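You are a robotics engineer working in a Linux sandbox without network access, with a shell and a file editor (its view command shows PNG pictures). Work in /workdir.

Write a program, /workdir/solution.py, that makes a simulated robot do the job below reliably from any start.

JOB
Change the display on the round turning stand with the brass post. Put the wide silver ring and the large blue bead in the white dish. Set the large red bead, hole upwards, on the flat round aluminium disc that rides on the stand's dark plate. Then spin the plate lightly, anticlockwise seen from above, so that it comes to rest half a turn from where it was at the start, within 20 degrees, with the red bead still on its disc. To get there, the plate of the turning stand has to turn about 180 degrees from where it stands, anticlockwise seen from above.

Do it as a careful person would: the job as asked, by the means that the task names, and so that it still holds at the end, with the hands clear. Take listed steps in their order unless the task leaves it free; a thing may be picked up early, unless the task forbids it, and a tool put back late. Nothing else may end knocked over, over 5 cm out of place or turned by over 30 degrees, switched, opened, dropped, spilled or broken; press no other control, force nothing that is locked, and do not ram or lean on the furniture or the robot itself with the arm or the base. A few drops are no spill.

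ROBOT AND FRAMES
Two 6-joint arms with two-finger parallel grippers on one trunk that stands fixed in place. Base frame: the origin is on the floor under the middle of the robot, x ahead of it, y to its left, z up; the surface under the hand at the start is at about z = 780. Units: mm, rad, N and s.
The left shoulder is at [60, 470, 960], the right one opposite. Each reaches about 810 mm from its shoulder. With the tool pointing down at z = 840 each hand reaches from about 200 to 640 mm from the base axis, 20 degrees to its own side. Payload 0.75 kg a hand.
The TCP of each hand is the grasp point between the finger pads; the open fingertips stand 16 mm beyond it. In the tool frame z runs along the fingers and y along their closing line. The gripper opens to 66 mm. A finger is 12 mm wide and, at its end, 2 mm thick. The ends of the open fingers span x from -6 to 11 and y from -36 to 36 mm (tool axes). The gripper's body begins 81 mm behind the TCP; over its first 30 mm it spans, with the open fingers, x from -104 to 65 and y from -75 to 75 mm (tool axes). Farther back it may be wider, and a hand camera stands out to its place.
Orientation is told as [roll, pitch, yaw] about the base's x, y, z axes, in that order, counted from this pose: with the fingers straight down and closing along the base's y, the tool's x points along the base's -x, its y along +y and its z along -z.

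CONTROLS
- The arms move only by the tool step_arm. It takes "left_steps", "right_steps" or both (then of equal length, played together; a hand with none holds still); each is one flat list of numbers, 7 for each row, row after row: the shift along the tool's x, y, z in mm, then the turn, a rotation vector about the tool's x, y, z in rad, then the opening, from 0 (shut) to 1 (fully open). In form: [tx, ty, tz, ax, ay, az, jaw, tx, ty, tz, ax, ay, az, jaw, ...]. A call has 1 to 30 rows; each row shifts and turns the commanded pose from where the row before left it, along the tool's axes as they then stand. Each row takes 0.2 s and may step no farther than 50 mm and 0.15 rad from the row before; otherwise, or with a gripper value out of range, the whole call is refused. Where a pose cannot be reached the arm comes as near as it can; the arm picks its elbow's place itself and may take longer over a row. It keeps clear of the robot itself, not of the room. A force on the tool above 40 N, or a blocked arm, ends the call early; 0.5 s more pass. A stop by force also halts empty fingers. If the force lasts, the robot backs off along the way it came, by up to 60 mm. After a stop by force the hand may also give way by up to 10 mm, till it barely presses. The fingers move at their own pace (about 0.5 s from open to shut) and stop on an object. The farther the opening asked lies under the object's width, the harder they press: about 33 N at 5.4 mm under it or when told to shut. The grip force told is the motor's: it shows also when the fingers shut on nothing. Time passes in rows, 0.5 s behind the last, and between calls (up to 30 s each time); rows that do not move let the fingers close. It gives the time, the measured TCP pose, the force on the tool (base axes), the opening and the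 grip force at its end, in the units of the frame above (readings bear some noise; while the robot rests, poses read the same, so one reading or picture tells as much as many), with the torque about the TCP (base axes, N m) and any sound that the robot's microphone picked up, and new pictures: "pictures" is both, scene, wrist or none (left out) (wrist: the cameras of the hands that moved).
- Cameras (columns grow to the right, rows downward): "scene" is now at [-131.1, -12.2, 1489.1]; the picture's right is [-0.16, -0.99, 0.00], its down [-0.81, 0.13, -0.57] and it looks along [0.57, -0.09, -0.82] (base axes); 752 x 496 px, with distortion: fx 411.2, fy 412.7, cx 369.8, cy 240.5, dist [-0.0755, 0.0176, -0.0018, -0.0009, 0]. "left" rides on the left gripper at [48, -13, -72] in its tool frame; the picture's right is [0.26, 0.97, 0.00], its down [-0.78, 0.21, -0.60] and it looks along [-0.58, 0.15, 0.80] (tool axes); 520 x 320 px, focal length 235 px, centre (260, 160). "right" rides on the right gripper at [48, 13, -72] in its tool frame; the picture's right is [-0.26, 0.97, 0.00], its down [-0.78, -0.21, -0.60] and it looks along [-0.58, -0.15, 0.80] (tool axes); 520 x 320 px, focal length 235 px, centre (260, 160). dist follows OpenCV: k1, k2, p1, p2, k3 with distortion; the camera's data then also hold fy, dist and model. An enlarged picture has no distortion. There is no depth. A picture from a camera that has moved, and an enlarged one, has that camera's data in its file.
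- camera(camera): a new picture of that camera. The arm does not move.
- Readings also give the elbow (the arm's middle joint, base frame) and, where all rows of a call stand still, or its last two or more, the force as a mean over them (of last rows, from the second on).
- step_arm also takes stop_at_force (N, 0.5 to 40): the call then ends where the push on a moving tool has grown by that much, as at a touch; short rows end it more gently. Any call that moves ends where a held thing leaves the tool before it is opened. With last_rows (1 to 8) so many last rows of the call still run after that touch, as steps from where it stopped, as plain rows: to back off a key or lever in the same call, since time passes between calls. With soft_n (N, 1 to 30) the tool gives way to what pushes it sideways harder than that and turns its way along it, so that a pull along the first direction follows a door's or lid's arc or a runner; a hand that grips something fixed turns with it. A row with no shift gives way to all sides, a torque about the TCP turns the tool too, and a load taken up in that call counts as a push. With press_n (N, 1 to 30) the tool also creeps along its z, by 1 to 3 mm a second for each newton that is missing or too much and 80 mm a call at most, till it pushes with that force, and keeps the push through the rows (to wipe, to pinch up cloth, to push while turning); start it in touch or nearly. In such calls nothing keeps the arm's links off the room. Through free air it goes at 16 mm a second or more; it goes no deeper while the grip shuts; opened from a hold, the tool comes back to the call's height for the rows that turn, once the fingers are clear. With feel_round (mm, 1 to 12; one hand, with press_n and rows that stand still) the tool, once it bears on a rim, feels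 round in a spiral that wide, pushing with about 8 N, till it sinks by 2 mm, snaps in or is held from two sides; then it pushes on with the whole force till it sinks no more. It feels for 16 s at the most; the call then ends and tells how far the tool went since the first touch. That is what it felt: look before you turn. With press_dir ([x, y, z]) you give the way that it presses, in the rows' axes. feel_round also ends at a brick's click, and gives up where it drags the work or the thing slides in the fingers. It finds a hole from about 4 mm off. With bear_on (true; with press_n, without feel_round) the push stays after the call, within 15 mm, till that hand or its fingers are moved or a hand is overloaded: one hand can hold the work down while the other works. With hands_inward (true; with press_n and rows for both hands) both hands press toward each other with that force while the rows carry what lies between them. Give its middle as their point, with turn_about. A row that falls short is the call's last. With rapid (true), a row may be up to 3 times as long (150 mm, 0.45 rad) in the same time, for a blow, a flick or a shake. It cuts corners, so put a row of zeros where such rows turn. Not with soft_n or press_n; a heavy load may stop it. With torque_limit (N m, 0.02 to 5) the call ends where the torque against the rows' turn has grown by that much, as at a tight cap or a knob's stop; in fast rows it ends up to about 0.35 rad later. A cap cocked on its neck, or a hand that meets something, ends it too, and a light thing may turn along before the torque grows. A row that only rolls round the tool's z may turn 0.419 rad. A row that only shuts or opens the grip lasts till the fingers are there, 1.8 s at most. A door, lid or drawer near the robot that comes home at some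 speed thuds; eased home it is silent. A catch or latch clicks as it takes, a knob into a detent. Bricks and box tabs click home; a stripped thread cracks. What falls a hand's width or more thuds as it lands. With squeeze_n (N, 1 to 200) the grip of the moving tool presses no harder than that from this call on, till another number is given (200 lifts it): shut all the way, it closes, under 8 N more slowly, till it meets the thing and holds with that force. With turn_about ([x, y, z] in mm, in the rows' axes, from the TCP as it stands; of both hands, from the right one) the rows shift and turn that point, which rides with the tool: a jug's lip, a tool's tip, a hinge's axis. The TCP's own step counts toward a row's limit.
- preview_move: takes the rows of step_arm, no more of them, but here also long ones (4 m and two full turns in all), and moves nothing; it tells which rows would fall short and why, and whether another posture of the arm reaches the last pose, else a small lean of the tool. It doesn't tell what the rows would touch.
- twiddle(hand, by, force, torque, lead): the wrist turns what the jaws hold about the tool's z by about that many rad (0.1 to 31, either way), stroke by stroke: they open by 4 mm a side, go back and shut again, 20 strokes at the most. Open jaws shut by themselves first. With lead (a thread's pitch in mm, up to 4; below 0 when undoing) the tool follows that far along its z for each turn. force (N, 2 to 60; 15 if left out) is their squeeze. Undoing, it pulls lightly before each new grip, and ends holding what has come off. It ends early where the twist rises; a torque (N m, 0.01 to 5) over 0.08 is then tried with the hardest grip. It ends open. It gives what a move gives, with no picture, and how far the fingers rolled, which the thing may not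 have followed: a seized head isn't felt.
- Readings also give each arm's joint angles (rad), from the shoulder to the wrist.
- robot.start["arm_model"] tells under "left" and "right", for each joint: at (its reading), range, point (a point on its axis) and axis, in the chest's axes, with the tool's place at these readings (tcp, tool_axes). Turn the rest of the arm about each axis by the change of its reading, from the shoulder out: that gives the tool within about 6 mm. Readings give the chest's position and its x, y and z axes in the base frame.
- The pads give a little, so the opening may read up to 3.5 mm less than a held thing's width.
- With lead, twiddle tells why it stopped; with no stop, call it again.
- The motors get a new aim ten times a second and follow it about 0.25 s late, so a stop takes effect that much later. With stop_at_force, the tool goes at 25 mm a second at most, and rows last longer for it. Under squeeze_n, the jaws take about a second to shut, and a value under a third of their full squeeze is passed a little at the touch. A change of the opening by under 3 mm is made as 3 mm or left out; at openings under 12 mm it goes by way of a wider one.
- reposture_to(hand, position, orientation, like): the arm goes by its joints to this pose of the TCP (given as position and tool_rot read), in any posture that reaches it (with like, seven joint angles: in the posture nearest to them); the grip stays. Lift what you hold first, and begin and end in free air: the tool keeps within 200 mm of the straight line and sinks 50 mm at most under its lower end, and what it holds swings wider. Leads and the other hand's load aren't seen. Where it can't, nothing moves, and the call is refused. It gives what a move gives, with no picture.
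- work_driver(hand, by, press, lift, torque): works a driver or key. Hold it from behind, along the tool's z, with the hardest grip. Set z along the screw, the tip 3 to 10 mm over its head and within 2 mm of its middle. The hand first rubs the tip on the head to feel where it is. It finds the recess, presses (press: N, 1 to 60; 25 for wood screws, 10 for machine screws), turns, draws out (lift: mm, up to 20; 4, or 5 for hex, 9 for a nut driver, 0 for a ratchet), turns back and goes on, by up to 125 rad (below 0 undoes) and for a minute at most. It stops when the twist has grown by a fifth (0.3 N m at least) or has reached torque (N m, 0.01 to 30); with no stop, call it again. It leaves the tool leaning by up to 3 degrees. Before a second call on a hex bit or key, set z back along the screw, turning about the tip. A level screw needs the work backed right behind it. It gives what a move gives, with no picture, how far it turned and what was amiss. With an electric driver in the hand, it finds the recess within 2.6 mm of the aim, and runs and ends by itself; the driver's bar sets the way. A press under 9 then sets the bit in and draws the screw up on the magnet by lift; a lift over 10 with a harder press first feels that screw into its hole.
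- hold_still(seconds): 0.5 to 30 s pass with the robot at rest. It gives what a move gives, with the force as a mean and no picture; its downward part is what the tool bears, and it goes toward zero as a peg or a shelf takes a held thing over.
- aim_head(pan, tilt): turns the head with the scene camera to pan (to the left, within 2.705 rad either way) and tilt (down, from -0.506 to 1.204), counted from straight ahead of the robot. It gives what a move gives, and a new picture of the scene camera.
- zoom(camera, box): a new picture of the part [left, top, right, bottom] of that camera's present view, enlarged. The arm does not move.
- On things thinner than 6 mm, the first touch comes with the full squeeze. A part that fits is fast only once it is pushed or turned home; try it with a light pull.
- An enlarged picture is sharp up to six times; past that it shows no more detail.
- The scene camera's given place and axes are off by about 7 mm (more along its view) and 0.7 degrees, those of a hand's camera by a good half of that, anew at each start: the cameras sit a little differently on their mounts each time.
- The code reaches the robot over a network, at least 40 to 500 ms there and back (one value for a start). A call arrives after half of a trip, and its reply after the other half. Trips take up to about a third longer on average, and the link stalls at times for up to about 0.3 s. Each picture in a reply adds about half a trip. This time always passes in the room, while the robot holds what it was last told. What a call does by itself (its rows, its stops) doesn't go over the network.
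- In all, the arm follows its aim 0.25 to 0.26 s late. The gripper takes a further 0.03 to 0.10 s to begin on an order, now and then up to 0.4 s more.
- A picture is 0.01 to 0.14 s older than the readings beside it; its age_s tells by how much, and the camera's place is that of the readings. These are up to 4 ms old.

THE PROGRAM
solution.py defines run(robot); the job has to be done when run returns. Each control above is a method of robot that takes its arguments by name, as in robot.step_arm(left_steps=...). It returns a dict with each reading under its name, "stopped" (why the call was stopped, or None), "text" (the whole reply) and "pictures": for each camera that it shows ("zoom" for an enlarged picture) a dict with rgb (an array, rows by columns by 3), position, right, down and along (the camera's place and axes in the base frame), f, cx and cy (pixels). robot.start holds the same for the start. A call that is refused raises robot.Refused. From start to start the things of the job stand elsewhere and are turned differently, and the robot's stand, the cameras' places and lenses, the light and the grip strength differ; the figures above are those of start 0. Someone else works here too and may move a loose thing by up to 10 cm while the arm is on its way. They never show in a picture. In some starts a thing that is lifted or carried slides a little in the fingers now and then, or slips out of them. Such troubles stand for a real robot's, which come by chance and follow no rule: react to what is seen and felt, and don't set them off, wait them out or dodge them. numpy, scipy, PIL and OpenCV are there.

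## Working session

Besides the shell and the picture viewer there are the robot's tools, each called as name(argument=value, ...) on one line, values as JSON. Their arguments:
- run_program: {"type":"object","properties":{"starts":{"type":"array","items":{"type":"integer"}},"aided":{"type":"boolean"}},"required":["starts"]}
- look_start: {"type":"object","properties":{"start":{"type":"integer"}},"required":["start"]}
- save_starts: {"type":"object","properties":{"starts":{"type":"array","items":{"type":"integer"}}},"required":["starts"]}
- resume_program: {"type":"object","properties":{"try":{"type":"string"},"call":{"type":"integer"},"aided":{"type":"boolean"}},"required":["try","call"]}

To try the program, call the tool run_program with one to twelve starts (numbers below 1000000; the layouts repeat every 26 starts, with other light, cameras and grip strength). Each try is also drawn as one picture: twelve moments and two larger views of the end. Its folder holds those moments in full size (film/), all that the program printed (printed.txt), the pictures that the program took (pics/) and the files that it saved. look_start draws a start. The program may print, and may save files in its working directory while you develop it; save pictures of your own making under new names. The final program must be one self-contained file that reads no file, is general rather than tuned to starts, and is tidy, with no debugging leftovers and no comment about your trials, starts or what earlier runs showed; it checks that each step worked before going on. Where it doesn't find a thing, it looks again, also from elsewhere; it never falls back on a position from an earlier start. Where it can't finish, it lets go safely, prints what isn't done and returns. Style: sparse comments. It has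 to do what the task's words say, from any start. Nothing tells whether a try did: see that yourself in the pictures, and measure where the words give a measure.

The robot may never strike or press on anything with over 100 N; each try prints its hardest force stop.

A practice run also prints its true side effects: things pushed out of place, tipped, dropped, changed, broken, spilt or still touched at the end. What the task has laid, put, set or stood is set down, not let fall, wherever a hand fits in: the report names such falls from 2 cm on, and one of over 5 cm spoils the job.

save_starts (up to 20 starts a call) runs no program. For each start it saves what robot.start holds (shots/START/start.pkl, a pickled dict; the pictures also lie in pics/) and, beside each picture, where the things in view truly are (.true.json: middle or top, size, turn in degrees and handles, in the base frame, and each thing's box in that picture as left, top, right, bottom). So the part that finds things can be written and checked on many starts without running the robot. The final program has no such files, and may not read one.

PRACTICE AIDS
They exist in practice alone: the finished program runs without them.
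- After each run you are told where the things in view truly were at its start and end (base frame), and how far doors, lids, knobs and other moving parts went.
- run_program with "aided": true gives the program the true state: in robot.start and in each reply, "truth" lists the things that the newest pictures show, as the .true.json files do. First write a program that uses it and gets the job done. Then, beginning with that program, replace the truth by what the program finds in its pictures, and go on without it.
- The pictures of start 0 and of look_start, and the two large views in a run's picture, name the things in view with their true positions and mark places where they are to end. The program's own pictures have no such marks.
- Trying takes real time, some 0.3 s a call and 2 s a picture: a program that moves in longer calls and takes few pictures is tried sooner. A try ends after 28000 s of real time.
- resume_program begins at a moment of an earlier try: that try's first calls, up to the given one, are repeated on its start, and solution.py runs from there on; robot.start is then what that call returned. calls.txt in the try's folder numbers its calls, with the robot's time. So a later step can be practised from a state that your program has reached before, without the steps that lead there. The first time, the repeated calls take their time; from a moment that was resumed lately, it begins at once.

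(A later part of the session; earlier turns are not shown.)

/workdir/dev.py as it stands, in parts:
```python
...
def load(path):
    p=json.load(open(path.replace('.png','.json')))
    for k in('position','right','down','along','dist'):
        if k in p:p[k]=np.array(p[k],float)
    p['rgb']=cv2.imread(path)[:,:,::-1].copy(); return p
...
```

```bash
cd /workdir && cat src/c_hand.py src/d_bench.py src/e_plan.py
```

```text
# ---------------------------------------------------------------- arms
# A pose is (x, y, z, pitch, roll, side): the middle of the fingertips, the hand's lean toward its
# camera and across that, and the compass angle at which the camera sits.

def attitude(pose):
    return rot(UP * pose[5]) @ rot([0, pose[3], 0]) @ rot([pose[4], 0, 0]) @ np.diag([1.0, -1.0, -1.0])


def backed(pose, distance):
    return pose - np.r_[attitude(pose)[:, 2] * distance, 0, 0, 0]


def at_height(pose, height):
    return np.r_[pose[:2], height, pose[3:]]


def raised(pose, height):
    return at_height(pose, max(height, pose[2]))


def lifted(pose, distance):
    return pose + np.r_[UP * distance, 0, 0, 0]


def between(start, end, step=20.0, turn=0.11):
    count = max(norm(end[:3] - start[:3]) / step, norm(end[3:] - start[3:]) / turn, 1)
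    return list(np.linspace(start, end, int(np.ceil(count)) + 1)[1:])


class Chain:
    def __init__(self, model, chest):
        self.zero, self.limits = np.array(model["at"])[JOINTS], np.array(model["range"])[JOINTS]
        self.points, self.axes = np.array(model["point"])[JOINTS] + chest, unit(np.array(model["axis"])[JOINTS])
        self.tcp, self.tool = np.array(model["tcp"]) + chest, rot(rotvec(np.array(model["tool_axes"]).T))

    def forward(self, joints):
        turn, shift, points, axes = np.eye(3), np.zeros(3), [], []
        for axis, point, angle in zip(self.axes, self.points, joints - self.zero):
            points.append(turn @ point + shift)
            axes.append(turn @ axis)
            step = rot(axis * angle)
            shift, turn = shift + turn @ (point - step @ point), turn @ step
        tcp = turn @ self.tcp + shift
        return tcp, turn @ self.tool, np.vstack([np.cross(axes, tcp - points).T, 200 * np.transpose(axes)])

    def inverse(self, tcp, tool, joints):
        for _ in range(40):
            place, turn, slopes = self.forward(joints)
            miss = np.r_[tcp - place, 200 * cv2.Rodrigues(tool @ turn.T)[0][:, 0]]
            if norm(miss) < 0.005:
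                return joints
            step = np.linalg.solve(slopes.T @ slopes + np.eye(6), slopes.T @ miss)
            joints = joints + step * min(1, 0.3 / np.abs(step).max())
        return None


class Hand:
    """An arm whose true pose is estimated: joint offsets, a shift of its base and one of its fingertips."""

    def __init__(self, robot, name):
        self.robot, self.name, self.sign = robot, name, 1 if name == "left" else -1
        self.chain = Chain(robot.start["arm_model"][name], np.array(robot.start["chest position"]))
        self.shoulder = self.chain.points[1]
        self.errors = np.zeros(12)
        self.doubt = np.diag(np.r_[0.02, 0.03, 0.04, 0.05, 0.05, 0.04, 9, 9, 5, 1, 1, 1] ** 2)
        self.sag, self.slack = np.array([0, 3, 1, 1, 2, 0]) / 1000, np.array([3, 18, 6, 3, 4, 4]) / 1000
        along, right = unit(np.array([-0.5773, 0.1535 * self.sign, 0.802])), np.array([0.257 * self.sign, 0.9664, 0])
        self.lens = np.array([48.0, -13.0 * self.sign, -71.7]) - TIP
        self.lens_axes = np.column_stack([right, np.cross(along, right), along])
        self.jaw, self.held, self.lens_known, self.oriented = 66.0, None, False, False
        self.read(robot.start)
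        self.command = self.joints

    def read(self, reply):
        tool = Rotation.from_euler("xyz", reply[self.name + "_tool_rot"]).as_matrix() @ DOWNWARD
        coarse = np.array(reply[self.name + "_joint angles"])[JOINTS]
        slopes = self.chain.forward(coarse)
        miss = np.r_[reply[self.name + "_position"] - slopes[0], 200 * rotvec(tool @ slopes[1].T)]
        self.joints = coarse + np.linalg.solve(slopes[2].T @ slopes[2] + 400 * np.eye(6), slopes[2].T @ miss)
        self.opening = reply[self.name + "_opening"]

    def frame(self, errors=None):
        errors = self.errors if errors is None else errors
        tcp, tool, _ = self.chain.forward(self.joints + errors[:6])
        return tcp + errors[6:9] + tool @ (TIP + errors[9:]), tool

    def pose(self):
        tip, tool = self.frame()
        side, pitch, roll = Rotation.from_matrix(tool @ np.diag([1.0, -1.0, -1.0])).as_euler("ZYX")
        guess = np.pi + self.sign * (self.joints[5] - self.joints[0])
        return np.r_[tip, pitch, roll, guess + wrap(side - guess)]

    def joints_for(self, pose, seed=None):
        """The joint readings that bring the fingertips to this pose, or None."""
        if seed is None:
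            waist = -self.sign * bearing(pose[:3] - self.shoulder)
            seed = np.array([waist, 0.5, 1.3, 0.0, 1.3, waist + self.sign * (pose[5] - np.pi)])
        tool = attitude(pose)
        tcp = pose[:3] - self.errors[6:9] - tool @ (TIP + self.errors[9:])
        joints = self.chain.inverse(tcp, tool, seed + self.errors[:6])
        if joints is None:
            return None
        joints = joints - self.errors[:6]
        room = np.minimum(joints - self.chain.limits[:, 0], self.chain.limits[:, 1] - joints)
        return joints if room.min() > 0.06 and joints[2] > 0.42 and joints[4] > 0.15 else None

    def home_side(self, point):
        return bearing(self.shoulder - point) % (2 * np.pi)

    def stretch(self, pose):
        return norm(backed(pose, WRIST_BACK)[:3] - self.errors[6:9] - self.shoulder)

    def step(self, rows, **options):
        reply = self.robot.step_arm(**{self.name + "_steps": [float(v) for row in rows for v in row]}, **options)
        self.read(reply)
        if reply["stopped"]:
            self.command = self.joints - self.sag
            raise Setback("a move was stopped: %s" % reply["stopped"])
        return reply

    def rows_to(self, command):
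        (start, tool, _), (end, goal, _) = self.chain.forward(self.command), self.chain.forward(command)
        turn = rotvec(tool.T @ goal)
        count = int(max(norm(end - start) / 48, norm(turn) / 0.145)) + 1
        self.command = command
        return [np.r_[(tool @ rot(turn * i / count)).T @ (end - start) / count, turn / count, self.jaw / 66]
                for i in range(count)]

    def move(self, *poses, step=20.0, free=True):
        """Follow straight lines through the poses, leading each joint by its friction."""
        path, goals = [self.pose()], [self.joints]
        for pose in poses:
            path += between(path[-1], pose, step)
        for pose in path[1:]:
            goals.append(self.joints_for(pose, goals[-1]))
            if goals[-1] is None:
                raise Setback("a pose is out of reach")
        last, ways, rows = self.joints, np.zeros(6), []
        for goal in goals[1:]:
            going = np.abs(goal - last) > 0.0012
            ways, last = np.where(going, np.sign(goal - last), ways), np.where(going, goal, last)
            rows += self.rows_to(last - self.sag + ways * self.slack)
        rows += [np.r_[np.zeros(6), self.jaw / 66]] * 2 + self.rows_to(last - self.sag)
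        for begin in range(0, len(rows), 30):
            self.step(rows[begin:begin + 30])
        if np.abs(self.joints - last).max() > 0.035: print("BIG MISS", self.joints - last, free)
        miss = np.clip(self.joints - last, -0.01, 0.01) * np.abs(ways) * free
        self.sag = self.sag + miss * [0.2, 0.45, 0.25, 0.15, 0.15, 0.15]
        self.slack = self.slack - miss * ways * [0.05, 0.35, 0.1, 0.02, 0.02, 0.02]
        travel = np.abs(np.diff(goals, axis=0)).sum()
        self.doubt = self.doubt + np.diag(np.r_[[0.0007] * 6, [0.2] * 3, 0, 0, 0] ** 2) * (0.1 + min(travel, 3))

    def settle(self, pose, within=1.2):
        for _ in range(4):
            self.move(pose, step=10.0)
            if norm(self.pose()[:3] - pose[:3]) < within:
                break

    def lower(self, pose):
        """Go down until something bears the hand; returns how far above the pose that is."""
        for depth in (4, 7, 10, 14):
            self.move(lifted(pose, -depth), step=6.0, free=False)
            height = self.pose()[2] - pose[2]
            if height + depth > 3.2:
                return height
        raise Setback("nothing bears the hand")

    def roll(self, turns):
        """Quick turns of the wrist, each (angle anticlockwise from above, opening)."""
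        self.step([[0, 0, 0, 0, 0, -angle, width / 66] for angle, width in turns], rapid=True)
        self.command = self.command + np.r_[np.zeros(5), self.sign * sum(angle for angle, _ in turns)]

    def correct_height(self, change):
        slopes = np.array([self.frame(self.errors + 1e-4 * e)[0][2] - self.frame()[0][2] for e in np.eye(12)]) / 1e-4
        gain = self.doubt @ slopes / (slopes @ self.doubt @ slopes + 0.5)
        self.errors, self.doubt = self.errors + gain * change, self.doubt - np.outer(gain, slopes @ self.doubt)

    def wait(self, rows, **options):
        return self.step([np.r_[np.zeros(6), self.jaw / 66]] * rows, **options)

    def set_jaw(self, width, **options):
        self.jaw = width
        return self.wait(2, **options)

    def snap(self):
        return self.wait(1, pictures="wrist")["pictures"][self.name]

    def view(self, picture, errors=None):
        tip, tool = self.frame(errors)
        return View(picture, tip + tool @ self.lens, tool @ self.lens_axes)

    def hides(self, view, points):
        """Which of these points the fingers hide from the hand's camera."""
        rays = (points - view.position) @ view.axes @ self.lens_axes.T
        depths = np.array([0.0, -4, -10, -18, -30, -45, -60]) - self.lens[2]
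        passing = self.lens + rays[:, None] * np.minimum(depths / np.maximum(rays[:, 2:], 1e-3), 1)[..., None]
        hidden = hand_distance(passing, self.opening, self.lens)[1].min(axis=1) < 1.2
        if self.held:
            hidden |= norm(np.cross(unit(rays), [0, 0, -3] - self.lens)) < RADIUS[self.held] + 3
        return hidden

    def find_lens(self):
        """Place the camera on the hand by the outline of the fingertips."""
        self.set_jaw(46.0)
        picture = self.robot.zoom(camera=self.name, box=[150, 50, 370, 185])["pictures"]["zoom"]
        view, outlines, origin = View(picture, self.lens, self.lens_axes), finger_outline(self.opening), np.zeros(3)
        shift = -view.axes[:, :2] @ best_shift(view, outlines, 72, 3, blur=4) / view.scale(origin)
        change, _, counts = fit(lambda x: (view.moved(x, origin), outlines), [4, 4, 4, 0.005, 0.005, 0.005], 12,
                                start=np.r_[shift, 0, 0, 0])
        self.lens_known = counts[:, 0].sum() > max(0.75 * counts[:, 1].sum(), 50) and counts[:, 0].min() > 2
        if self.lens_known:
            found = view.moved(change, origin)
            self.lens, self.lens_axes = found.position, found.axes
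        return self.lens_known



# ---------------------------------------------------------------- the bench and the things on it

class Bench:
    """Where the things are: the middles of the small ones, of the plate's top and of the dish's rim."""

    def __init__(self, robot):
        self.robot, self.places = robot, {}

    def near(self, points, name, reach):
        return apart(points, self.places[name]) < reach if name in self.places else np.zeros(points.shape[:-1], bool)

    def resting(self, name, points):
        """The middle of this thing if it lay over these points."""
        if name not in HALF:
            height = np.full(points.shape[:-1], PLATE_Z if name == "stand" else DISH_RIM_Z)
        else:
            height = np.where(self.near(points, "stand", RADIUS["stand"]), PLATE_Z, TABLE_Z)
            height = np.where(self.near(points, "dish", RADIUS["dish"] - 5), DISH_FLOOR_Z, height)
            height = height + HALF[name] + 2 * HALF["disc"] * (self.near(points, "disc", 17) & (name != "disc"))
        return np.concatenate([points[..., :2], height[..., None]], -1)

    def outline(self, view, name, place):
        if name == "stand":
            return stand_outline(view, place)
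        if name == "dish":
            return [circle(place, RADIUS[name], PALE, 96)]
        if name in ("blue", "red"):
            return bead_outline(view, place, BLUE if name == "blue" else RED)
        colour = GREY if place[2] > PLATE_Z else -GREY if self.near(place, "dish", RADIUS["dish"]) else -WARM
        if name == "ring":
            return [circle(place + 0.8 * UP, RADIUS[name] - HALF[name], colour, 48, width=2 * HALF[name])]
        return [circle(place + HALF[name] * UP, RADIUS[name], colour, 48)]

    def covered(self, view, points):
        """Which of these points the stand's post or a bead hides."""
        hidden = np.zeros(len(points), bool)
        for name, place in self.places.items():
            if name == "stand":
                hidden |= behind_post(view, points, place)
            elif name in ("blue", "red"):
                rays, toward = points - view.position, place - view.position
                hidden |= ((norm(np.cross(unit(rays), toward)) < RADIUS[name] + 1) & (norm(rays) > norm(toward))
                           & (norm(points - place) > RADIUS[name] + 4))
        return hidden

    def obstacles(self, *without):
        """Points to keep away from, and by how much."""
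        stand, dish = self.places["stand"], self.places["dish"]
        parts = [(line(stand, at(stand, KNOB_LOW), None, 11)[0], POST_R + 4)]
        parts += [(circle(at(stand, z), KNOB_R, None, 12)[0], 4) for z in (KNOB_LOW, KNOB_TOP - 12, KNOB_TOP)]
        parts += [(circle(at(dish, z), r, None, 48)[0], 2) for z, r in ((DISH_RIM_Z, 54), (DISH_RIM_Z - 9, 45))]
        parts += [(line(np.array([x, -400, z]), np.array([x, 400, z]), None, 50)[0], 4)
                  for x, z in ((CLUTTER_X, 815), (CLUTTER_X + 22, 845), (CLUTTER_X + 22, CLUTTER_Z))]
        parts += [(circle(stand - 12 * UP, r, None, 64)[0], 0) for r in (RADIUS["stand"] + 2, 55)]
        for name, place in self.places.items():
            if name in ("ring", "disc") and name not in without:
                parts.append((circle(place, RADIUS[name] - HALF[name], None, 28)[0], HALF[name] + 0.5))
            elif name in HALF and name not in without:
                parts.append((place[None], RADIUS[name] + 1))
        return np.concatenate([p for p, _ in parts]), np.concatenate([np.full(len(p), r) for p, r in parts])

    def bare(self, point):
        return point[0] > 255 and all(apart(point, p) > RADIUS[n] + 28 for n, p in self.places.items())


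# ---------------------------------------------------------------- planning

def grip_pose(name, middle, pitch, side):
    """The pose that takes a thing between the fingertips, their lower corners just over its ground."""
    above = HALF[name] - GAP[name] - TIP_HALF * abs(np.sin(pitch))
    aside = above * np.tan(pitch) + (8 - HALF[name]) * np.sin(pitch)
    return np.r_[middle - above * UP - aside * heading(side), pitch, 0, side]


def room(hand, poses, opening, obstacles):
    """The least room that the hand has in these poses."""
    points, margins = obstacles
    poses = np.array(poses)
    close = apart(points[:, None], poses[:, :3]).min(axis=1) < 170
    if not close.any():
        return 100.0
    local = np.array([(points[close] - pose[:3]) @ attitude(pose) for pose in poses])
    return float((hand_distance(local, opening, hand.lens)[0] - margins[close]).min())


def grips(hand, name, middle, obstacles, pitches, sides=None):
    """For each pitch, the best (merit, pose) that takes or leaves the thing at this place."""
    home, best = hand.home_side(middle), {}
    turns = np.radians(np.arange(-150, 151, 15)) if sides is None else wrap(np.array(sides) - home)
    for pitch, turn in itertools.product(pitches, turns):
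        pose = grip_pose(name, middle, pitch, home + turn)
        way = [pose, lifted(pose, 22), backed(pose, 30), backed(pose, APPROACH)]
        stretch = max(hand.stretch(p) for p in way)
        if stretch > REACH or abs(turn) > 2.7:
            continue
        space = room(hand, way, OPEN[name], obstacles)
        merit = min(space, 7) - 0.4 * abs(turn) - 0.04 * max(stretch - 540, 0) - STEEP[name] * (pitch - 0.1) ** 2
        if space > 0 and merit > best.get(pitch, (-np.inf,))[0] and hand.joints_for(way[-1]) is not None:
            best[pitch] = merit, pose
    return best


def route(hand, start, goal, obstacles, low):
    """Poses that lead round the post from start to goal, not under the height `low` on the way."""
    first, last = raised(start, low), raised(goal, low)
    mean, ways = (first + last) / 2, [[]]
    post = obstacles[0][0]
    for angle, reach, like in itertools.product(np.radians(np.arange(0, 360, 30)), (80, 130), (first, mean, last)):
        ways.append([np.r_[at(post + reach * heading(angle), mean[2]), like[3:]]])
    if not hand.held:
        ways += [[raised(mean, OVER_Z)], [raised(first, OVER_Z), raised(last, OVER_Z)]]
    wanted = min(room(hand, [p], hand.opening, obstacles) for p in (first, last))
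    best = -np.inf, None
    for way in ways:
        way = [first] + way + [last]
        poses = [p for a, b in zip(way, way[1:]) for p in between(a, b, 12.0)]
        if max(hand.stretch(p) for p in poses) < REACH + 12:
            merit = min(room(hand, poses, max(hand.opening, hand.jaw), obstacles), wanted + 1, 14)
            merit -= 0.01 * norm(np.diff(way, axis=0)[:, :3]).sum()
            if merit > best[0]:
                best = merit, way + [goal]
            if len(way) == 2 and merit > min(wanted, 14) - 0.01 * norm(last[:3] - first[:3]) - 0.5:
                break
    if best[1] is None:
        raise Setback("no way is within reach")
    return best[1]
```

```bash
cd /workdir && cat src/f_job.py src/x_dbg.py src/x_aid.py build.py show.sh
```

```text
# ---------------------------------------------------------------- the job

class Job:
    def __init__(self, robot):
        self.robot, self.bench = robot, Bench(robot)
        self.places = self.bench.places
        self.hands = [Hand(robot, name) for name in ("left", "right")]

    def park(self, hand):
        pose, goal = hand.pose(), np.array([280, 340 * hand.sign, 960, 0.3, 0, np.pi])
        if norm(pose[:3] - goal[:3]) < 30:
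            return
        if pose[2] < OVER_Z - 10 and "dish" in self.places:
            self.travel(hand, goal, CARRY_Z + 15)
        else:
            hand.move(goal, step=35.0)

    def travel(self, hand, goal, low):
        hand.move(*route(hand, hand.pose(), goal, self.bench.obstacles(hand.held), low), step=22.0 if hand.held else 32.0)

    def look(self, hand, target, leeway=8.0):
        """Fit the hand's errors and the target's place to a picture of the hand's camera; True if it shows the target."""
        picture, root, bench = hand.snap(), np.linalg.cholesky(hand.doubt), self.bench
        view = hand.view(picture)

        def hidden(seen_by, points):
            return hand.hides(seen_by, points) | bench.covered(seen_by, points)

        def shown(name):
            points, pixels = trace(view, bench.outline(view, name, self.places[name]))[:2]
            return np.sum(view.holds(pixels) & ((points - view.position) @ view.axes[:, 2] > 30)) > 12

        names = [target] + [name for name in self.places if name != target and name != hand.held and shown(name)]
        spread = np.r_[np.ones(12), np.repeat([0.3 if n == "stand" else 3.0 if n == target else 1.5 for n in names], 2)]

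        def model(x):
            seen_by = hand.view(picture, hand.errors + root @ x[:12])
            places = [self.places[name] + at(shift, 0) for name, shift in zip(names, x[12:].reshape(-1, 2))]
            return seen_by, [o for name, place in zip(names, places) for o in bench.outline(seen_by, name, place)]

        def spot(x):
            return model(x)[0].project(self.places[target] + at(x[12:], 0))

        own, x = len(bench.outline(view, target, self.places[target])), np.zeros(len(spread))
        slopes = np.stack([(spot(0.01 * s) - spot(x)) / 0.01 for s in np.diag(spread)], 1)
        reach = leeway * view.scale(self.places[target])
        shift = best_shift(view, model(x)[1][:own], reach, max(reach / 16, 1.0), hidden)
        x = spread * (slopes.T @ np.linalg.solve(slopes @ slopes.T + np.eye(2), shift))
        x, covariance, counts = fit(model, spread, 8, hidden, x)
        agree, visible = counts[:own].sum(axis=0)
        self.trace_look(hand, target, model, x, names, counts, hidden)
        if agree < max(0.5 * visible, 12):
            return False
        hand.errors, hand.doubt = hand.errors + root @ x[:12], root @ covariance[:12, :12] @ root.T
        if target != "stand":
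            self.places[target] = self.places[target] + at(x[12:], 0)
        return True

    def orient(self, hand):
        """Learn the arm's errors from two views of the stand."""
        stand = self.places["stand"]
        if not hand.lens_known:
            hand.find_lens()
        hand.jaw, home, seen = 66.0, hand.home_side(stand), 0
        for turn, height in ((0.0, OVER_Z), (0.7 * hand.sign, OVER_Z - 25), (-0.6 * hand.sign, OVER_Z - 10)):
            pose = np.r_[at(stand + 85 * heading(home + turn), height), 0.15, 0, home + turn]
            while hand.stretch(pose) > REACH - 15:
                pose = pose + np.r_[5 * heading(home), 0.015, 0, 0]
            hand.move(pose, step=32.0)
            seen += self.look(hand, "stand", 15.0 if seen else 50.0)
            if seen == 2:
                hand.oriented = True
                return
        raise Setback("the hand's camera does not find the stand")

    def pick(self, hand, name, pose):
        def aim():
            return grip_pose(name, self.places[name], pose[3], pose[5])

        def confirm():
            if not self.look(hand, name):
                raise Setback(WORDS[name] + " is not where it was")

        if not hand.oriented:
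            self.orient(hand)
        hand.jaw = OPEN[name]
        self.travel(hand, backed(aim(), APPROACH), CARRY_Z + 15)
        confirm()
        hand.move(backed(aim(), 26), step=10.0)
        confirm()
        hand.settle(lifted(aim(), 7))
        if self.places[name][2] < PLATE_Z:
            height = hand.lower(lifted(aim(), -GAP[name]))
            self.note("touch", height)
            if height > HALF[name] + 3:
                raise Setback("a finger came down on something")
            hand.correct_height(-height)
            hand.move(lifted(aim(), 6))
        confirm()
        hand.settle(lifted(aim(), 0 if GAP[name] else 4))
        if not GAP[name]:
            self.note("down", hand.lower(aim()))
        hand.set_jaw(0.0, squeeze_n=20)
        self.note("closed", hand.opening, (hand.pose() - aim())[:3])
        if abs(hand.opening - 2 * RADIUS[name] + 1) > 3.5:
            raise Setback("the fingers missed " + WORDS[name])
        hand.held = name
        hand.move(lifted(hand.pose(), 22), step=8.0)
        self.check_hold(hand)
        del self.places[name]

    def check_hold(self, hand):
        if hand.opening < 2 * RADIUS[hand.held] - 5:
            raise Setback(WORDS[hand.held] + " slipped out")

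    def place(self, hand, base, spot, pose):
        """Set the held thing down at `spot`, which moves along with the thing `base`."""
        name, offset = hand.held, spot - self.places[base]

        def aim():
            return grip_pose(name, self.places[base] + offset, pose[3], pose[5])

        self.travel(hand, raised(lifted(aim(), 16), CARRY_Z), CARRY_Z)
        self.check_hold(hand)
        if not self.look(hand, base):
            self.note("base not seen")
        hand.settle(lifted(aim(), 8))
        self.look(hand, base, 4.0)
        hand.settle(lifted(aim(), 6), 2.0)
        self.check_hold(hand)
        height = hand.lower(aim())
        self.note("set", height, (hand.pose() - aim())[:3])
        hand.move(hand.pose())
        self.places[name] = self.places[base] + offset
        self.let_go(hand)

    def let_go(self, hand):
        width, hand.held = OPEN.get(hand.held, max(hand.jaw, 31.0)), None
        hand.set_jaw(width)
        hand.move(backed(hand.pose(), 35), step=10.0)

    def plan(self, name):
        """The best way to move this thing on: hand, grip pose, what to set it on, where, and the pose for that."""
        places, obstacles, options = self.places, self.bench.obstacles(name), []
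        if name == "red":
            goals = [("disc", places["disc"])]
        else:
            goals = [("dish", places["dish"] + 14 * heading(a)) for a in np.radians(np.arange(0, 360, 45))]
        relays = [("stand", places["stand"] + 118 * heading(a)) for a in np.radians(np.arange(105, 256, 25))]
        relays = [(base, spot) for base, spot in relays if self.bench.bare(spot)]
        for hand in self.hands:
            takes = grips(hand, name, places[name], obstacles, PITCHES)
            for base, spot in goals + relays * bool(self.bench.near(places[name], "stand", RADIUS["stand"])):
                spot = self.bench.resting(name, spot)
                leaves = grips(hand, name, spot, self.bench.obstacles(name, base), list(takes))
                for pitch, (merit, pose) in leaves.items():
                    merit = min(merit, takes[pitch][0]) + 0.1 * (merit + takes[pitch][0])
                    if base == "stand":
                        merit -= 5 + 0.02 * apart(spot, places["dish"])
                    options.append((merit, hand, takes[pitch][1], base, spot, pose))
        if not options:
            raise Unfinished("no hand can take " + WORDS[name])
        return max(options, key=lambda option: option[0])[1:]

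    def in_place(self, name):
        base, reach = ("disc", 9) if name == "red" else ("dish", 40)
        return name in self.places and self.bench.near(self.places[name], base, reach)

    def rearrange(self):
        for _ in range(14):
            self.survey()
            waiting = [name for name in ("ring", "blue", "red") if not self.in_place(name)]
            if not waiting:
                return
            hand, take, base, spot, leave = self.plan(waiting[0])
            self.note("plan", waiting[0], hand.name, take, base, leave)
            try:
                self.pick(hand, waiting[0], take)
                self.place(hand, base, spot, leave)
            except Setback as setback:
                print("Trying again:", setback)
                self.let_go(hand)
            self.park(hand)
        raise Unfinished("too many tries went wrong")

    def spin(self, angle):
        """Twirl the knob and let go while it turns, so that the plate runs out by itself."""
        hand = min(self.hands, key=lambda h: apart(h.shoulder, self.places["stand"]) - 10 * h.oriented)
        way, sweep = np.sign(angle), abs(angle) + EARLY_RELEASE
        home = hand.home_side(self.places["stand"])
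        side = home - way * sweep / 2
        lean = np.clip((apart(hand.shoulder + hand.errors[6:9], self.places["stand"]) - 560) / WRIST_BACK, 0, 0.09)

        def over(height, extra=0.0):
            pose = np.r_[at(self.places["stand"], height), (lean + extra) * np.cos(home - side),
                         (lean + extra) * np.sin(side - home), side]
            return pose + np.r_[TIP[0] * attitude(pose)[:, 0], 0, 0, 0]

        if not hand.oriented:
            self.orient(hand)
        hand.jaw = 46.0
        hand.move(over(OVER_Z, 0.15), step=32.0)
        if not self.look(hand, "stand"):
            raise Setback("the stand is not where it was")
        hand.settle(over(KNOB_TOP + 8, 0.03), 2.0)
        self.look(hand, "stand", 4.0)
        hand.settle(over(KNOB_TOP - 14))
        hand.set_jaw(0.0, squeeze_n=10)
        self.note("knob", hand.opening, (hand.pose() - over(KNOB_TOP - 14))[:3])
        if abs(hand.opening - 2 * KNOB_R) > 3:
            raise Setback("the fingers missed the knob")
        rolls = [sweep % TWIRL] + [TWIRL] * int(sweep // TWIRL)
        hand.jaw = 46.0
        hand.roll([(way * r, 0.0) for r in rolls] + [(way * min(0.2, sweep / 4), hand.jaw), (0.0, hand.jaw)])
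        clear = hand.pose()
        hand.move(np.r_[at(clear, OVER_Z), clear[3:5] + 0.15 * np.array([np.cos(home - clear[5]), np.sin(clear[5] - home)]), clear[5]], step=10.0)
        self.park(hand)


import pickle
NAMES={'wide silver ring':'ring','large blue ceramic bead':'blue','large red ceramic bead':'red','aluminium pendant blank':'disc','trinket dish':'dish','plate of the turning stand':'stand'}
np.set_printoptions(precision=2,suppress=True,linewidth=200)
COUNT=itertools.count()
def trace_look(self,hand,target,model,x,names,counts,hidden):
    k=next(COUNT); v,o=model(x); v0,_=model(0*x)
    P,U,_=trace(v,o); hid=hidden(v,P); im=cv2.resize(v.rgb[:,:,::-1],None,fx=1.5,fy=1.5)
    for u,h in zip(U,hid):
        if np.abs(u).max()<2000: cv2.circle(im,(int(u[0]*1.5),int(u[1]*1.5)),1,(0,0,255) if h else (0,200,0),-1)
    cv2.putText(im,f'{k} {target}',(5,20),0,0.7,(0,128,255),2); cv2.imwrite(f'look{k:02d}.jpg',im)
    own=len(self.bench.outline(v,target,self.places[target]))
    print(' look',k,target,counts[:own].sum(0),'rest',counts[own:].sum(0),'cam',v.position-v0.position,'tgt',x[12:14])
Job.trace_look=trace_look
Job.note=lambda self,*a: print('*',*[round(float(v),2) if isinstance(v,(float,np.floating)) else v for v in a])

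SHOTS=[]
def survey(self):
    r=self.robot.aim_head(pan=0.0,tilt=0.95)
    T={NAMES[t['name']]:t for t in r['truth'] if t['name'] in NAMES}
    self.truth={**getattr(self,'truth',{}),**T}
    v=View(r['pictures']['scene']); pics=[v.picture]
    for c,half in (((370,-170,790),190),((370,130,790),190),(self.truth['stand']['centre'],100)):
        u=v.project(np.array(c,float)); w=half*v.scale(np.array(c,float))
        z=self.robot.zoom(camera='scene',box=[float(t) for t in (u[0]-w,u[1]-w*.8,u[0]+w,u[1]+w*.8)]); pics.append(z['pictures']['zoom'])
        self.truth.update({NAMES[t['name']]:t for t in z.get('truth',[]) if t['name'] in NAMES})
    if len(SHOTS)>8: raise Unfinished('enough')
    SHOTS.append((pics,dict(self.truth))); pickle.dump(SHOTS,open('scene.pkl','wb'))
    self.places.clear()
    for n in RADIUS:
        if n in self.truth: self.places[n]=self.bench.resting(n,np.array(self.truth[n]['centre']))
    print('TRUE',*[f"{n} {np.array(t['centre']).astype(int)} {t.get('tilt',t.get('now'))};" for n,t in self.truth.items()])
Job.survey=survey
def run(robot):
    job=Job(robot)
    for h in job.hands: job.park(h)
    try:
        job.rearrange()
        job.spin(np.pi-np.radians(job.truth['stand']['now'])); job.survey()
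    except (Unfinished,Setback) as e: print('UNFINISHED',e)
    print(' '*1600)
import sys
parts=['a_head','b_vision','c_hand']+sys.argv[1:]
open('solution.py','w').write(''.join(open(f'src/{p}.py').read() for p in parts).rstrip()+'\n')
#!/bin/bash
# usage: show.sh NNN [pattern]
for d in runs/$1_start*; do echo "== $d"; grep -E "${2:-^(\*|TRUE|Try|UNF|BIG|Trace|Not|Done|  File|[A-Za-z]*Error)}" $d/printed.txt | sed 's/  */ /g' | cut -c1-${3:-200}; done
```

```bash
cd /workdir && ./show.sh 017 '^(\* plan|TRUE|Try|UNF|BIG|Trace|Not|Done|  File|[A-Za-z]*Error|\* base)' 230; cat dev.py; cat mont.py; ls runs
```

```text
== runs/017_start1
TRUE ring [424 27 815] 0; dish [325 216 792] 0; blue [447 -13 819] 0; red [ 395 -157 787] 0; disc [367 19 813] 0; stand [410 0 813] 0.0;
* plan ring left [423.32 25.18 813.5 0.3 0. 1.21] dish [336.3 204.76 789.5 0.3 0. 2.38]
TRUE ring [335 204 791] 0; dish [325 216 792] 0; blue [447 -13 819] 0; red [ 395 -157 787] 0; disc [367 19 813] 0; stand [410 0 813] -0.2;
* plan blue right [446.4 -11.32 816.21 0.45 0. 5.06] stand [335.32 91.74 784.21 0.45 0. 4. ]
TRUE ring [335 204 791] 0; dish [325 216 792] 0; blue [337 91 787] 0; red [ 395 -157 787] 0; disc [367 19 813] 0; stand [410 0 813] -0.6;
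* plan blue left [337.47 90.36 782.76 0.15 0. 2.2 ] dish [315.67 225.35 790.76 0.15 0. 2.38]
TRUE ring [336 204 791] 0; dish [325 216 792] 0; blue [318 222 795] 0; red [ 395 -157 787] 0; disc [367 19 813] 0; stand [410 0 813] -0.6;
* plan red right [ 396.01 -156.06 783.5 0.3 0. 3.89] disc [368.34 19.31 818.5 0.3 0. 3.37]
TRUE ring [336 204 791] 0; dish [325 216 792] 0; blue [318 222 795] 0; red [371 21 822] 0; disc [368 21 813] 0; stand [410 0 813] -2.5;
TRUE ring [336 204 791] 0; dish [325 216 792] 0; blue [318 222 795] 0; red [452 -15 822] 0; disc [455 -15 813] 0; stand [410 -1 813] 186.4;
== runs/017_start11
TRUE ring [460 10 815] 0; dish [378 221 792] 0; blue [402 63 819] 0; red [355 -95 787] 0; disc [376 1 813] 0; stand [410 0 813] -0.0;
* plan ring left [459.17 7.58 814.21 0.45 0. 1.24] dish [389.91 209.52 790.21 0.45 0. 2.47]
BIG MISS [-0. 0. 0. 0.05 -0. -0.05] True
TRUE ring [387 211 791] 0; dish [379 222 792] 0; blue [404 63 819] 0; red [355 -95 787] 0; disc [376 2 813] 0; stand [410 0 813] -1.6;
* plan blue left [404.51 62.4 814.76 0.15 0. 2.27] dish [369.73 231.42 790.76 0.15 0. 2.49]
TRUE ring [387 211 791] 0; dish [379 222 792] 0; blue [370 231 795] 0; red [355 -95 787] 0; disc [376 1 813] 0; stand [410 0 813] -0.6;
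* plan red right [355.85 -93.92 783.5 0.3 0. 4.05] disc [377.35 1.27 818.5 0.3 0. 3.34]
TRUE ring [387 211 791] 0; dish [379 222 792] 0; blue [370 231 795] 0; red [376 2 822] 0; disc [376 0 813] 0; stand [410 0 813] 0.9;
TRUE ring [387 211 791] 0; dish [379 222 792] 0; blue [370 231 795] 0; red [444 -8 822] 0; disc [445 -6 813] 0; stand [411 -2 813] 173.8;
== runs/017_start12
TRUE ring [355 -3 815] 0; dish [441 106 792] 0; blue [394 -96 819] 0; red [ 232 -130 787] 0; disc [324 -64 813] 0; stand [360 -50 813] 0.0;
* plan ring left [355.04 -4.09 812.76 0.15 0. 1.6 ] dish [431.89 115.15 788.76 0.15 0. 2.38]
TRUE ring [430 116 791] 0; dish [441 106 792] 0; blue [392 -98 819] 0; red [ 232 -130 787] 0; disc [323 -62 813] 0; stand [360 -50 813] -3.2;
* plan blue right [392.28 -96.65 815.5 0.3 0. 4.51] stand [329.74 65.33 783.5 0.3 0. 4.51]
TRUE ring [430 116 791] 0; dish [441 106 792] 0; blue [331 63 787] 0; red [ 232 -130 787] 0; disc [323 -62 813] 0; stand [360 -50 813] -4.4;
* plan blue left [331.44 62.34 782.76 0.15 0. 2.16] dish [451.47 95.55 790.76 0.15 0. 2.38]
TRUE ring [430 116 791] 0; dish [441 106 792] 0; blue [452 94 795] 0; red [ 232 -130 787] 0; disc [323 -62 813] 0; stand [360 -50 813] -4.4;
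* plan red right [ 232.36 -129.29 782.76 0.15 0. 4.24] disc [323.7 -61.64 817.76 0.15 0. 3.62]
TRUE ring [430 116 791] 0; dish [441 106 792] 0; blue [452 94 795] 0; red [324 -59 822] 0; disc [323 -61 813] 0; stand [360 -50 813] -5.6;
TRUE ring [430 116 791] 0; dish [441 106 792] 0; blue [452 94 795] 0; red [396 -41 822] 0; disc [398 -39 813] 0; stand [360 -50 813] 174.1;
== runs/017_start14
TRUE ring [409 38 815] 0; dish [458 164 792] 0; red [ 392 -142 787] 0; disc [356 6 813] 0; stand [410 0 813] 0.0; blue [470 -6 819] 0;
* plan ring left [409.79 36.23 813.5 0.3 0. 1.99] dish [469.43 152.91 789.5 0.3 0. 2.48]
TRUE ring [467 153 791] 0; dish [458 164 792] 0; red [ 392 -142 787] 0; disc [356 9 813] 0; stand [410 0 813] -4.1; blue [470 -9 819] 0;
* plan blue right [470.43 -6.93 817.46 0.75 0. 4.51] stand [381.49 114.57 785.46 0.75 0. 3.43]
Trying again: a pose is out of reach
TRUE ring [467 153 791] 0; dish [458 164 792] 0; red [ 392 -142 787] 0; disc [357 10 813] 0; stand [410 0 813] -5.5; blue [464 -13 819] 0;
* plan blue right [464.42 -10.93 817.46 0.75 0. 4.51] stand [381.49 114.57 785.46 0.75 0. 3.43]
Trying again: a pose is out of reach
TRUE ring [467 153 791] 0; dish [458 164 792] 0; red [ 392 -142 787] 0; disc [357 10 813] 0; stand [410 0 813] -5.5; blue [462 -13 819] 0;
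* plan blue right [462.42 -10.93 817.46 0.75 0. 4.51] stand [381.49 114.57 785.46 0.75 0. 3.43]
Trying again: a pose is out of reach
TRUE ring [467 153 791] 0; dish [458 164 792] 0; red [ 392 -142 787] 0; disc [357 10 813] 0; stand [410 0 813] -5.9; blue [458 -16 819] 0;
* plan blue right [457.43 -14.31 816.21 0.45 0. 5.04] stand [335.32 91.74 784.21 0.45 0. 4. ]
TRUE ring [467 153 791] 0; dish [458 164 792] 0; red [ 392 -142 787] 0; disc [357 10 813] 0; stand [410 0 813] -5.9; blue [339 91 787] 0;
* plan blue left [339.47 90.36 782.76 0.15 0. 2.21] dish [448.73 173.42 790.76 0.15 0. 2.49]
TRUE ring [467 153 791] 0; dish [458 164 792] 0; red [ 392 -142 787] 0; disc [357 10 813] 0; stand [410 0 813] -5.9; blue [451 172 795] 0;
* plan red right [ 392.56 -141.44 782.76 0.15 0. 3.92] disc [357.77 10.18 817.76 0.15 0. 3.37]
TRUE ring [467 153 791] 0; dish [458 164 792] 0; red [357 13 822] 0; disc [357 11 813] 0; stand [410 0 813] -6.4; blue [451 172 795] 0;
TRUE ring [467 153 791] 0; dish [458 164 792] 0; red [465 -1 822] 0; disc [466 1 813] 0; stand [411 -2 813] 187.4; blue [451 172 795] 0;
== runs/017_start3
TRUE ring [388 -38 815] 0; dish [265 103 792] 0; blue [391 -83 819] 0; red [ 309 -235 787] 0; disc [318 -50 813] 0; stand [360 -50 813] -0.0;
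* plan ring left [386.67 -40.59 814.87 0.6 0. 1.1 ] dish [265.67 86.16 790.87 0.6 0. 1.8 ]
BIG MISS [-0. 0. 0. 0.04 0. -0.04] True
BIG MISS [-0. -0. 0. 0.03 -0. -0.04] True
TRUE ring [269 83 791] 0; dish [265 103 792] 0; blue [385 -88 819] 0; red [ 309 -235 787] 0; disc [319 -43 813] 0; stand [360 -50 813] -11.6;
* plan blue right [385.32 -86.25 816.21 0.45 0. 4.53] dish [275.52 114.57 792.21 0.45 0. 4.36]
TRUE ring [268 83 791] 0; dish [265 103 792] 0; blue [278 115 795] 0; red [ 309 -235 787] 0; disc [319 -42 813] 0; stand [360 -50 813] -13.0;
* plan red right [ 309.58 -234.46 782.76 0.15 0. 3.9 ] disc [319.79 -42.02 817.76 0.15 0. 3.12]
TRUE ring [268 83 791] 0; dish [265 103 792] 0; blue [278 115 795] 0; red [320 -40 822] 0; disc [319 -40 813] 0; stand [360 -50 813] -15.2;
TRUE ring [268 83 791] 0; dish [265 103 792] 0; blue [278 115 795] 0; red [400 -54 822] 0; disc [401 -54 813] 0; stand [360 -50 813] 173.4;
== runs/017_start7
TRUE ring [409 -50 815] 0; dish [277 130 792] 0; blue [ 360 -100 819] 0; red [ 262 -262 787] 0; disc [318 -50 813] 0; stand [360 -50 813] -0.0;
* plan ring right [407.52 -47.91 814.21 0.45 0. 5.33] dish [287.79 142.3 790.21 0.45 0. 4.36]
TRUE ring [291 145 791] 0; dish [277 130 792] 0; blue [ 365 -100 819] 0; red [ 262 -262 787] 0; disc [318 -54 813] 0; stand [360 -50 813] 6.2;
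* plan blue right [365.88 -98.94 815.5 0.3 0. 4.02] dish [277.48 117.29 791.5 0.3 0. 4.36]
TRUE ring [291 145 791] 0; dish [277 130 792] 0; blue [280 118 795] 0; red [ 262 -262 787] 0; disc [318 -54 813] 0; stand [360 -50 813] 6.1;
* plan red right [ 262.55 -261.43 782.76 0.15 0. 3.94] disc [318.77 -53.82 817.76 0.15 0. 3.37]
TRUE ring [291 145 791] 0; dish [277 130 792] 0; blue [280 118 795] 0; red [321 -52 822] 0; disc [318 -54 813] 0; stand [360 -50 813] 5.3;
TRUE ring [291 145 791] 0; dish [277 130 792] 0; blue [280 118 795] 0; red [398 -58 822] 0; disc [401 -58 813] 0; stand [359 -50 813] 170.2;
import json,numpy as np,cv2
from lib0 import *
def load(path):
    p=json.load(open(path.replace('.png','.json')))
    for k in('position','right','down','along','dist'):
        if k in p:p[k]=np.array(p[k],float)
    p['rgb']=cv2.imread(path)[:,:,::-1].copy(); return p
def rect(p,c,half,z,res=0.25):
    g=np.arange(-half,half+res/2,res); Y,X=np.meshgrid(c[1]-g,c[0]-g)
    u=proj(p,np.c_[X.ravel(),Y.ravel(),np.full(X.size,z)]).astype(np.float32)-0.5
    return cv2.remap(p['rgb'],u[:,0].reshape(X.shape),u[:,1].reshape(X.shape),cv2.INTER_LINEAR)
def save(n,im): cv2.imwrite(n,im[:,:,::-1])
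def hit(p,u,z):
    u=np.atleast_2d(u).astype(float); d=p['along']+((u[:,0]-p['cx'])/p['f'])[:,None]*p['right']+((u[:,1]-p['cy'])/p['f'])[:,None]*p['down']
    return p['position']+d*((z-p['position'][2])/d[:,2])[:,None]
import sys
from PIL import Image, ImageDraw
def mont(files,out,cols=2,w=None):
    ims=[Image.open(f).convert('RGB') for f in files]
    if w: ims=[i.resize((w,int(i.height*w/i.width)),Image.LANCZOS) for i in ims]
    W=max(i.width for i in ims);H=max(i.height for i in ims)
    m=Image.new('RGB',(W*cols,H*((len(ims)+cols-1)//cols)))
    for k,i in enumerate(ims):
        m.paste(i,((k%cols)*W,(k//cols)*H)); ImageDraw.Draw(m).text(((k%cols)*W+3,(k//cols)*H+3),'/'.join(files[k].split('/')[-3::2]),fill=(255,255,0))
    m.save(out)
if __name__=='__main__':
    mont(sys.argv[4:],sys.argv[1],int(sys.argv[2]),int(sys.argv[3]) or None)
003_start0
004_start0
005_start0
006_start0
006_start4
006_start6
007_start0
008_start0
008_start4
009_start0
010_start0
011_start0
012_start0
013_start0
014_start0
015_start0
016_start0
017_start1
017_start11
017_start12
017_start14
017_start3
017_start7
```

```bash
cd /workdir && sed 's/  */ /g' runs/017_start14/printed.txt | cut -c1-170 | sed -n 1,48p; echo; sed 's/  */ /g' runs/017_start3/printed.txt | cut -c1-170 | sed -n 1,22p; head -50 runs/017_start14/calls.txt | cut -c1-150 | tail -20
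```

```text
TRUE ring [409 38 815] 0; dish [458 164 792] 0; red [ 392 -142 787] 0; disc [356 6 813] 0; stand [410 0 813] 0.0; blue [470 -6 819] 0;
* plan ring left [409.79 36.23 813.5 0.3 0. 1.99] dish [469.43 152.91 789.5 0.3 0. 2.48]
 look 0 stand [114 126] rest [222 228] cam [0.46 5.43 3.46] tgt [-0.01 -0. ]
 look 1 stand [122 128] rest [136 145] cam [ 0.19 0.08 -0.57] tgt [0. 0.01]
 look 2 ring [48 48] rest [186 202] cam [ 1.05 0.14 -0.53] tgt [-0.22 -0.1 ]
 look 3 ring [48 48] rest [163 183] cam [ 0.39 0.17 -0.21] tgt [ 0.05 -0.05]
 look 4 ring [48 48] rest [122 155] cam [ 0.23 0.02 -0.14] tgt [ 0.17 -0.14]
* down 1.04
* closed 28.1 [ 1.16 -1.48 1.13]
 look 5 dish [19 30] rest [7 7] cam [-0.2 0.37 -0.15] tgt [-0.5 -0.17]
 look 6 dish [32 36] rest [ 0 28] cam [-0.54 0.3 0.71] tgt [1.76 0.64]
* set 0.64 [-1.23 -1.28 0.64]
TRUE ring [467 153 791] 0; dish [458 164 792] 0; red [ 392 -142 787] 0; disc [356 9 813] 0; stand [410 0 813] -4.1; blue [470 -9 819] 0;
* plan blue right [470.43 -6.93 817.46 0.75 0. 4.51] stand [381.49 114.57 785.46 0.75 0. 3.43]
 look 7 stand [109 124] rest [211 222] cam [-1.75 9.01 -2.37] tgt [0.01 0.04]
 look 8 stand [121 128] rest [134 149] cam [-1.34 -0.61 -1.78] tgt [0.02 0.1 ]
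 look 9 blue [48 48] rest [ 90 113] cam [ 1.18 -2.01 1.09] tgt [-0.4 -1.45]
 look 10 blue [44 48] rest [86 98] cam [0.24 0.01 0.01] tgt [-0.19 -0.36]
 look 11 blue [42 48] rest [67 70] cam [0.24 0.11 0.04] tgt [-0.15 -0.82]
* closed 16.9 [-0.3 1.06 0.7 ]
Trying again: a pose is out of reach
TRUE ring [467 153 791] 0; dish [458 164 792] 0; red [ 392 -142 787] 0; disc [357 10 813] 0; stand [410 0 813] -5.5; blue [464 -13 819] 0;
* plan blue right [464.42 -10.93 817.46 0.75 0. 4.51] stand [381.49 114.57 785.46 0.75 0. 3.43]
 look 12 blue [44 48] rest [119 158] cam [0.31 0.24 0.21] tgt [-0.08 -0.44]
 look 13 blue [42 48] rest [102 125] cam [ 0.1 0.02 -0.05] tgt [-0.2 -0.53]
 look 14 blue [39 48] rest [ 90 108] cam [ 0.08 -0.01 0.02] tgt [-0.05 -0.1 ]
* closed 16.9 [-0.14 1.22 0.6 ]
Trying again: a pose is out of reach
TRUE ring [467 153 791] 0; dish [458 164 792] 0; red [ 392 -142 787] 0; disc [357 10 813] 0; stand [410 0 813] -5.5; blue [462 -13 819] 0;
* plan blue right [462.42 -10.93 817.46 0.75 0. 4.51] stand [381.49 114.57 785.46 0.75 0. 3.43]
 look 15 blue [43 48] rest [137 171] cam [ 0.06 -0.09 0.21] tgt [ 0.32 -0.82]
 look 16 blue [43 48] rest [109 133] cam [ 0.04 0.07 -0.13] tgt [-0.18 -0.4 ]
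 look 17 blue [39 48] rest [ 95 114] cam [0.01 0.01 0.06] tgt [-0.2 -0.56]
* closed 16.9 [-1.03 1.46 0.6 ]
Trying again: a pose is out of reach
TRUE ring [467 153 791] 0; dish [458 164 792] 0; red [ 392 -142 787] 0; disc [357 10 813] 0; stand [410 0 813] -5.9; blue [458 -16 819] 0;
* plan blue right [457.43 -14.31 816.21 0.45 0. 5.04] stand [335.32 91.74 784.21 0.45 0. 4. ]
 look 18 blue [42 48] rest [167 184] cam [-0.75 0.2 0.39] tgt [ 0.61 -0.76]
 look 19 blue [32 48] rest [137 157] cam [0.08 0.15 0.14] tgt [-0.14 0.06]
 look 20 blue [37 48] rest [134 166] cam [ 0.16 0.09 -0.1 ] tgt [-0.11 0.21]
* closed 16.9 [ 0.26 -0.04 0.93]
 look 21 stand [33 36] rest [72 72] cam [-2.31 -0.16 -2.29] tgt [ 0.19 -0.06]
 look 22 stand [ 8 15] rest [ 75 105] cam [-0.02 0.05 -0.19] tgt [ 0.09 -0.03]
* set 1.5 [1.81 2.14 1.5 ]
TRUE ring [467 153 791] 0; dish [458 164 792] 0; red [ 392 -142 787] 0; disc [357 10 813] 0; stand [410 0 813] -5.9; blue [339 91 787] 0;
* plan blue left [339.47 90.36 782.76 0.15 0. 2.21] dish [448.73 173.42 790.76 0.15 0. 2.49]
 look 23 blue [48 48] rest [113 127] cam [-0.61 0.06 -0.27] tgt [-0.99 0.73]
 look 24 blue [41 48] rest [ 94 108] cam [ 0.01 0.12 -0.38] tgt [-0.03 -0.06]

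TRUE ring [388 -38 815] 0; dish [265 103 792] 0; blue [391 -83 819] 0; red [ 309 -235 787] 0; disc [318 -50 813] 0; stand [360 -50 813] -0.0;
* plan ring left [386.67 -40.59 814.87 0.6 0. 1.1 ] dish [265.67 86.16 790.87 0.6 0. 1.8 ]
 look 0 stand [122 130] rest [107 107] cam [-2.37 0.23 2.74] tgt [0.03 0.02]
 look 1 stand [121 126] rest [175 182] cam [ 0.49 0.96 -1. ] tgt [0.01 0.07]
 look 2 ring [48 48] rest [151 175] cam [ 0.7 -0.98 -0.27] tgt [ 0.09 -0.63]
 look 3 ring [48 48] rest [116 166] cam [ 0.29 -0.27 -0.06] tgt [-0.17 -0.05]
 look 4 ring [48 48] rest [107 154] cam [ 0.18 -0.34 -0.13] tgt [0.02 0.24]
* down 0.83
* closed 26.8 [ 0.2 -1.4 0.93]
BIG MISS [-0. 0. 0. 0.04 0. -0.04] True
 look 5 dish [39 39] rest [112 168] cam [-0.9 -1.99 0.55] tgt [-0.48 1.49]
 look 6 dish [24 27] rest [139 228] cam [ 0. 0.29 -0.36] tgt [ 0.31 -0.11]
BIG MISS [-0. -0. 0. 0.03 -0. -0.04] True
* set 0.57 [ 1.69 -2.18 0.57]
TRUE ring [269 83 791] 0; dish [265 103 792] 0; blue [385 -88 819] 0; red [ 309 -235 787] 0; disc [319 -43 813] 0; stand [360 -50 813] -11.6;
* plan blue right [385.32 -86.25 816.21 0.45 0. 4.53] dish [275.52 114.57 792.21 0.45 0. 4.36]
 look 7 stand [121 129] rest [96 96] cam [-3.45 1.95 -0.01] tgt [0.03 0.02]
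 look 8 stand [118 129] rest [195 203] cam [-0.05 -0.21 -1.58] tgt [0.13 0.04]
 look 9 blue [40 48] rest [ 98 101] cam [ 1.07 -0.08 0.17] tgt [ 0.04 -1.23]
 look 10 blue [37 48] rest [ 95 102] cam [-0.11 0.31 0.38] tgt [-0.02 -0.2 ]
 look 11 blue [36 48] rest [72 94] cam [ 0.11 0.06 -0.12] tgt [-0.3 -0.13]
* closed 16.9 [ 0.75 -0.4 -0. ]
31 57.2 s step_arm
32 59.1 s step_arm
33 60.8 s step_arm
34 62.2 s step_arm
35 64.5 s step_arm
36 68.2 s step_arm
37 69.5 s aim_head
38 70.0 s zoom
39 70.5 s zoom
40 71.1 s zoom
41 73.2 s step_arm
42 73.6 s zoom
43 77.1 s step_arm
44 78.2 s step_arm
45 81.4 s step_arm
46 82.5 s step_arm
47 87.3 s step_arm
48 88.3 s step_arm
49 90.8 s step_arm
50 91.8 s step_arm
```

```bash
cd /workdir && cat > t6.py <<'E'
import pickle,numpy as np,cv2
S=pickle.load(open('runs/017_start14/scene.pkl','rb'))
for p in S[0][0]: print({k:(v if k!='rgb' else v.shape) for k,v in p.items() if k!='smooth'})
print(S[0][1])
ims=[cv2.resize(p['rgb'],(752,int(752*p['rgb'].shape[0]/p['rgb'].shape[1]))) for p in S[1][0]]
H=max(i.shape[0] for i in ims)
ims=[np.vstack([i,np.zeros((H-i.shape[0],752,3),np.uint8)]) for i in ims]
cv2.imwrite('pics/m.png',np.vstack([np.hstack(ims[:2]),np.hstack(ims[2:])])[:,:,::-1])
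E
python t6.py
```

```text
{'position': array([-1.2960e+02, -1.0000e-01,  1.4896e+03]), 'right': array([-5.e-04, -1.e+00,  0.e+00]), 'down': array([-8.139e-01,  4.000e-04, -5.810e-01]), 'along': array([ 5.810e-01, -3.000e-04, -8.139e-01]), 'f': 409.0, 'cx': 369.8, 'cy': 240.5, 'fy': 410.4, 'dist': array([-0.0755,  0.0176, -0.0018, -0.0009,  0.    ]), 'model': 'radial', 'age_s': 0.099, 'rgb': (496, 752, 3)}
{'position': array([-1.2960e+02, -1.0000e-01,  1.4896e+03]), 'right': array([-6.e-04, -1.e+00,  0.e+00]), 'down': array([-8.139e-01,  5.000e-04, -5.810e-01]), 'along': array([ 5.810e-01, -4.000e-04, -8.139e-01]), 'f': 1388.2, 'cx': 97.9, 'cy': 248.0, 'age_s': 0.096, 'rgb': (497, 752, 3)}
{'position': array([-1.2960e+02, -1.0000e-01,  1.4896e+03]), 'right': array([-6.e-04, -1.e+00,  0.e+00]), 'down': array([-8.139e-01,  5.000e-04, -5.810e-01]), 'along': array([ 5.810e-01, -4.000e-04, -8.139e-01]), 'f': 1393.3, 'cx': 589.9, 'cy': 248.0, 'age_s': 0.102, 'rgb': (497, 752, 3)}
{'position': array([-1.2960e+02, -1.0000e-01,  1.4896e+03]), 'right': array([-6.e-04, -1.e+00,  0.e+00]), 'down': array([-8.139e-01,  5.000e-04, -5.810e-01]), 'along': array([ 5.810e-01, -4.000e-04, -8.139e-01]), 'f': 2688.8, 'cx': 376.8, 'cy': 391.8, 'age_s': 0.106, 'rgb': (497, 752, 3)}
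{'ring': {'name': 'wide silver ring', 'centre': [409.0, 38.0, 815.0], 'size': [29.0, 28.0, 6.0], 'yaw': -150.0, 'tilt': 0, 'foot_top_z': [812.0, 818.0]}, 'dish': {'name': 'trinket dish', 'centre': [458.0, 164.0, 792.0], 'size': [110.0, 110.0, 24.0], 'yaw': 16.0, 'tilt': 0, 'foot_top_z': [780.0, 804.0]}, 'red': {'name': 'large red ceramic bead', 'centre': [392.0, -142.0, 787.0], 'size': [18.0, 18.0, 14.0], 'yaw': 49.0, 'tilt': 0, 'foot_top_z': [780.0, 794.0]}, 'disc': {'name': 'aluminium pendant blank', 'centre': [356.0, 6.0, 813.0], 'size': [38.0, 38.0, 3.0], 'yaw': -93.0, 'tilt': 0, 'foot_top_z': [812.0, 815.0]}, 'stand': {'name': 'plate of the turning stand', 'centre': [410.0, 0.0, 813.0], 'handles': [[410.0, 0.0, 893.0]], 'moves': 'turns', 'axis': [0.0, 0.0, 1.0], 'pivot': [410.0, 0.0, 780.0], 'now': 0.0, 'shut_open': [0.0, 360.0]}, 'blue': {'name': 'large blue ceramic bead', 'centre': [470.0, -6.0, 819.0], 'size': [18.0, 18.0, 14.0], 'yaw': 30.0, 'tilt': 0, 'foot_top_z': [812.0, 826.0]}}
```

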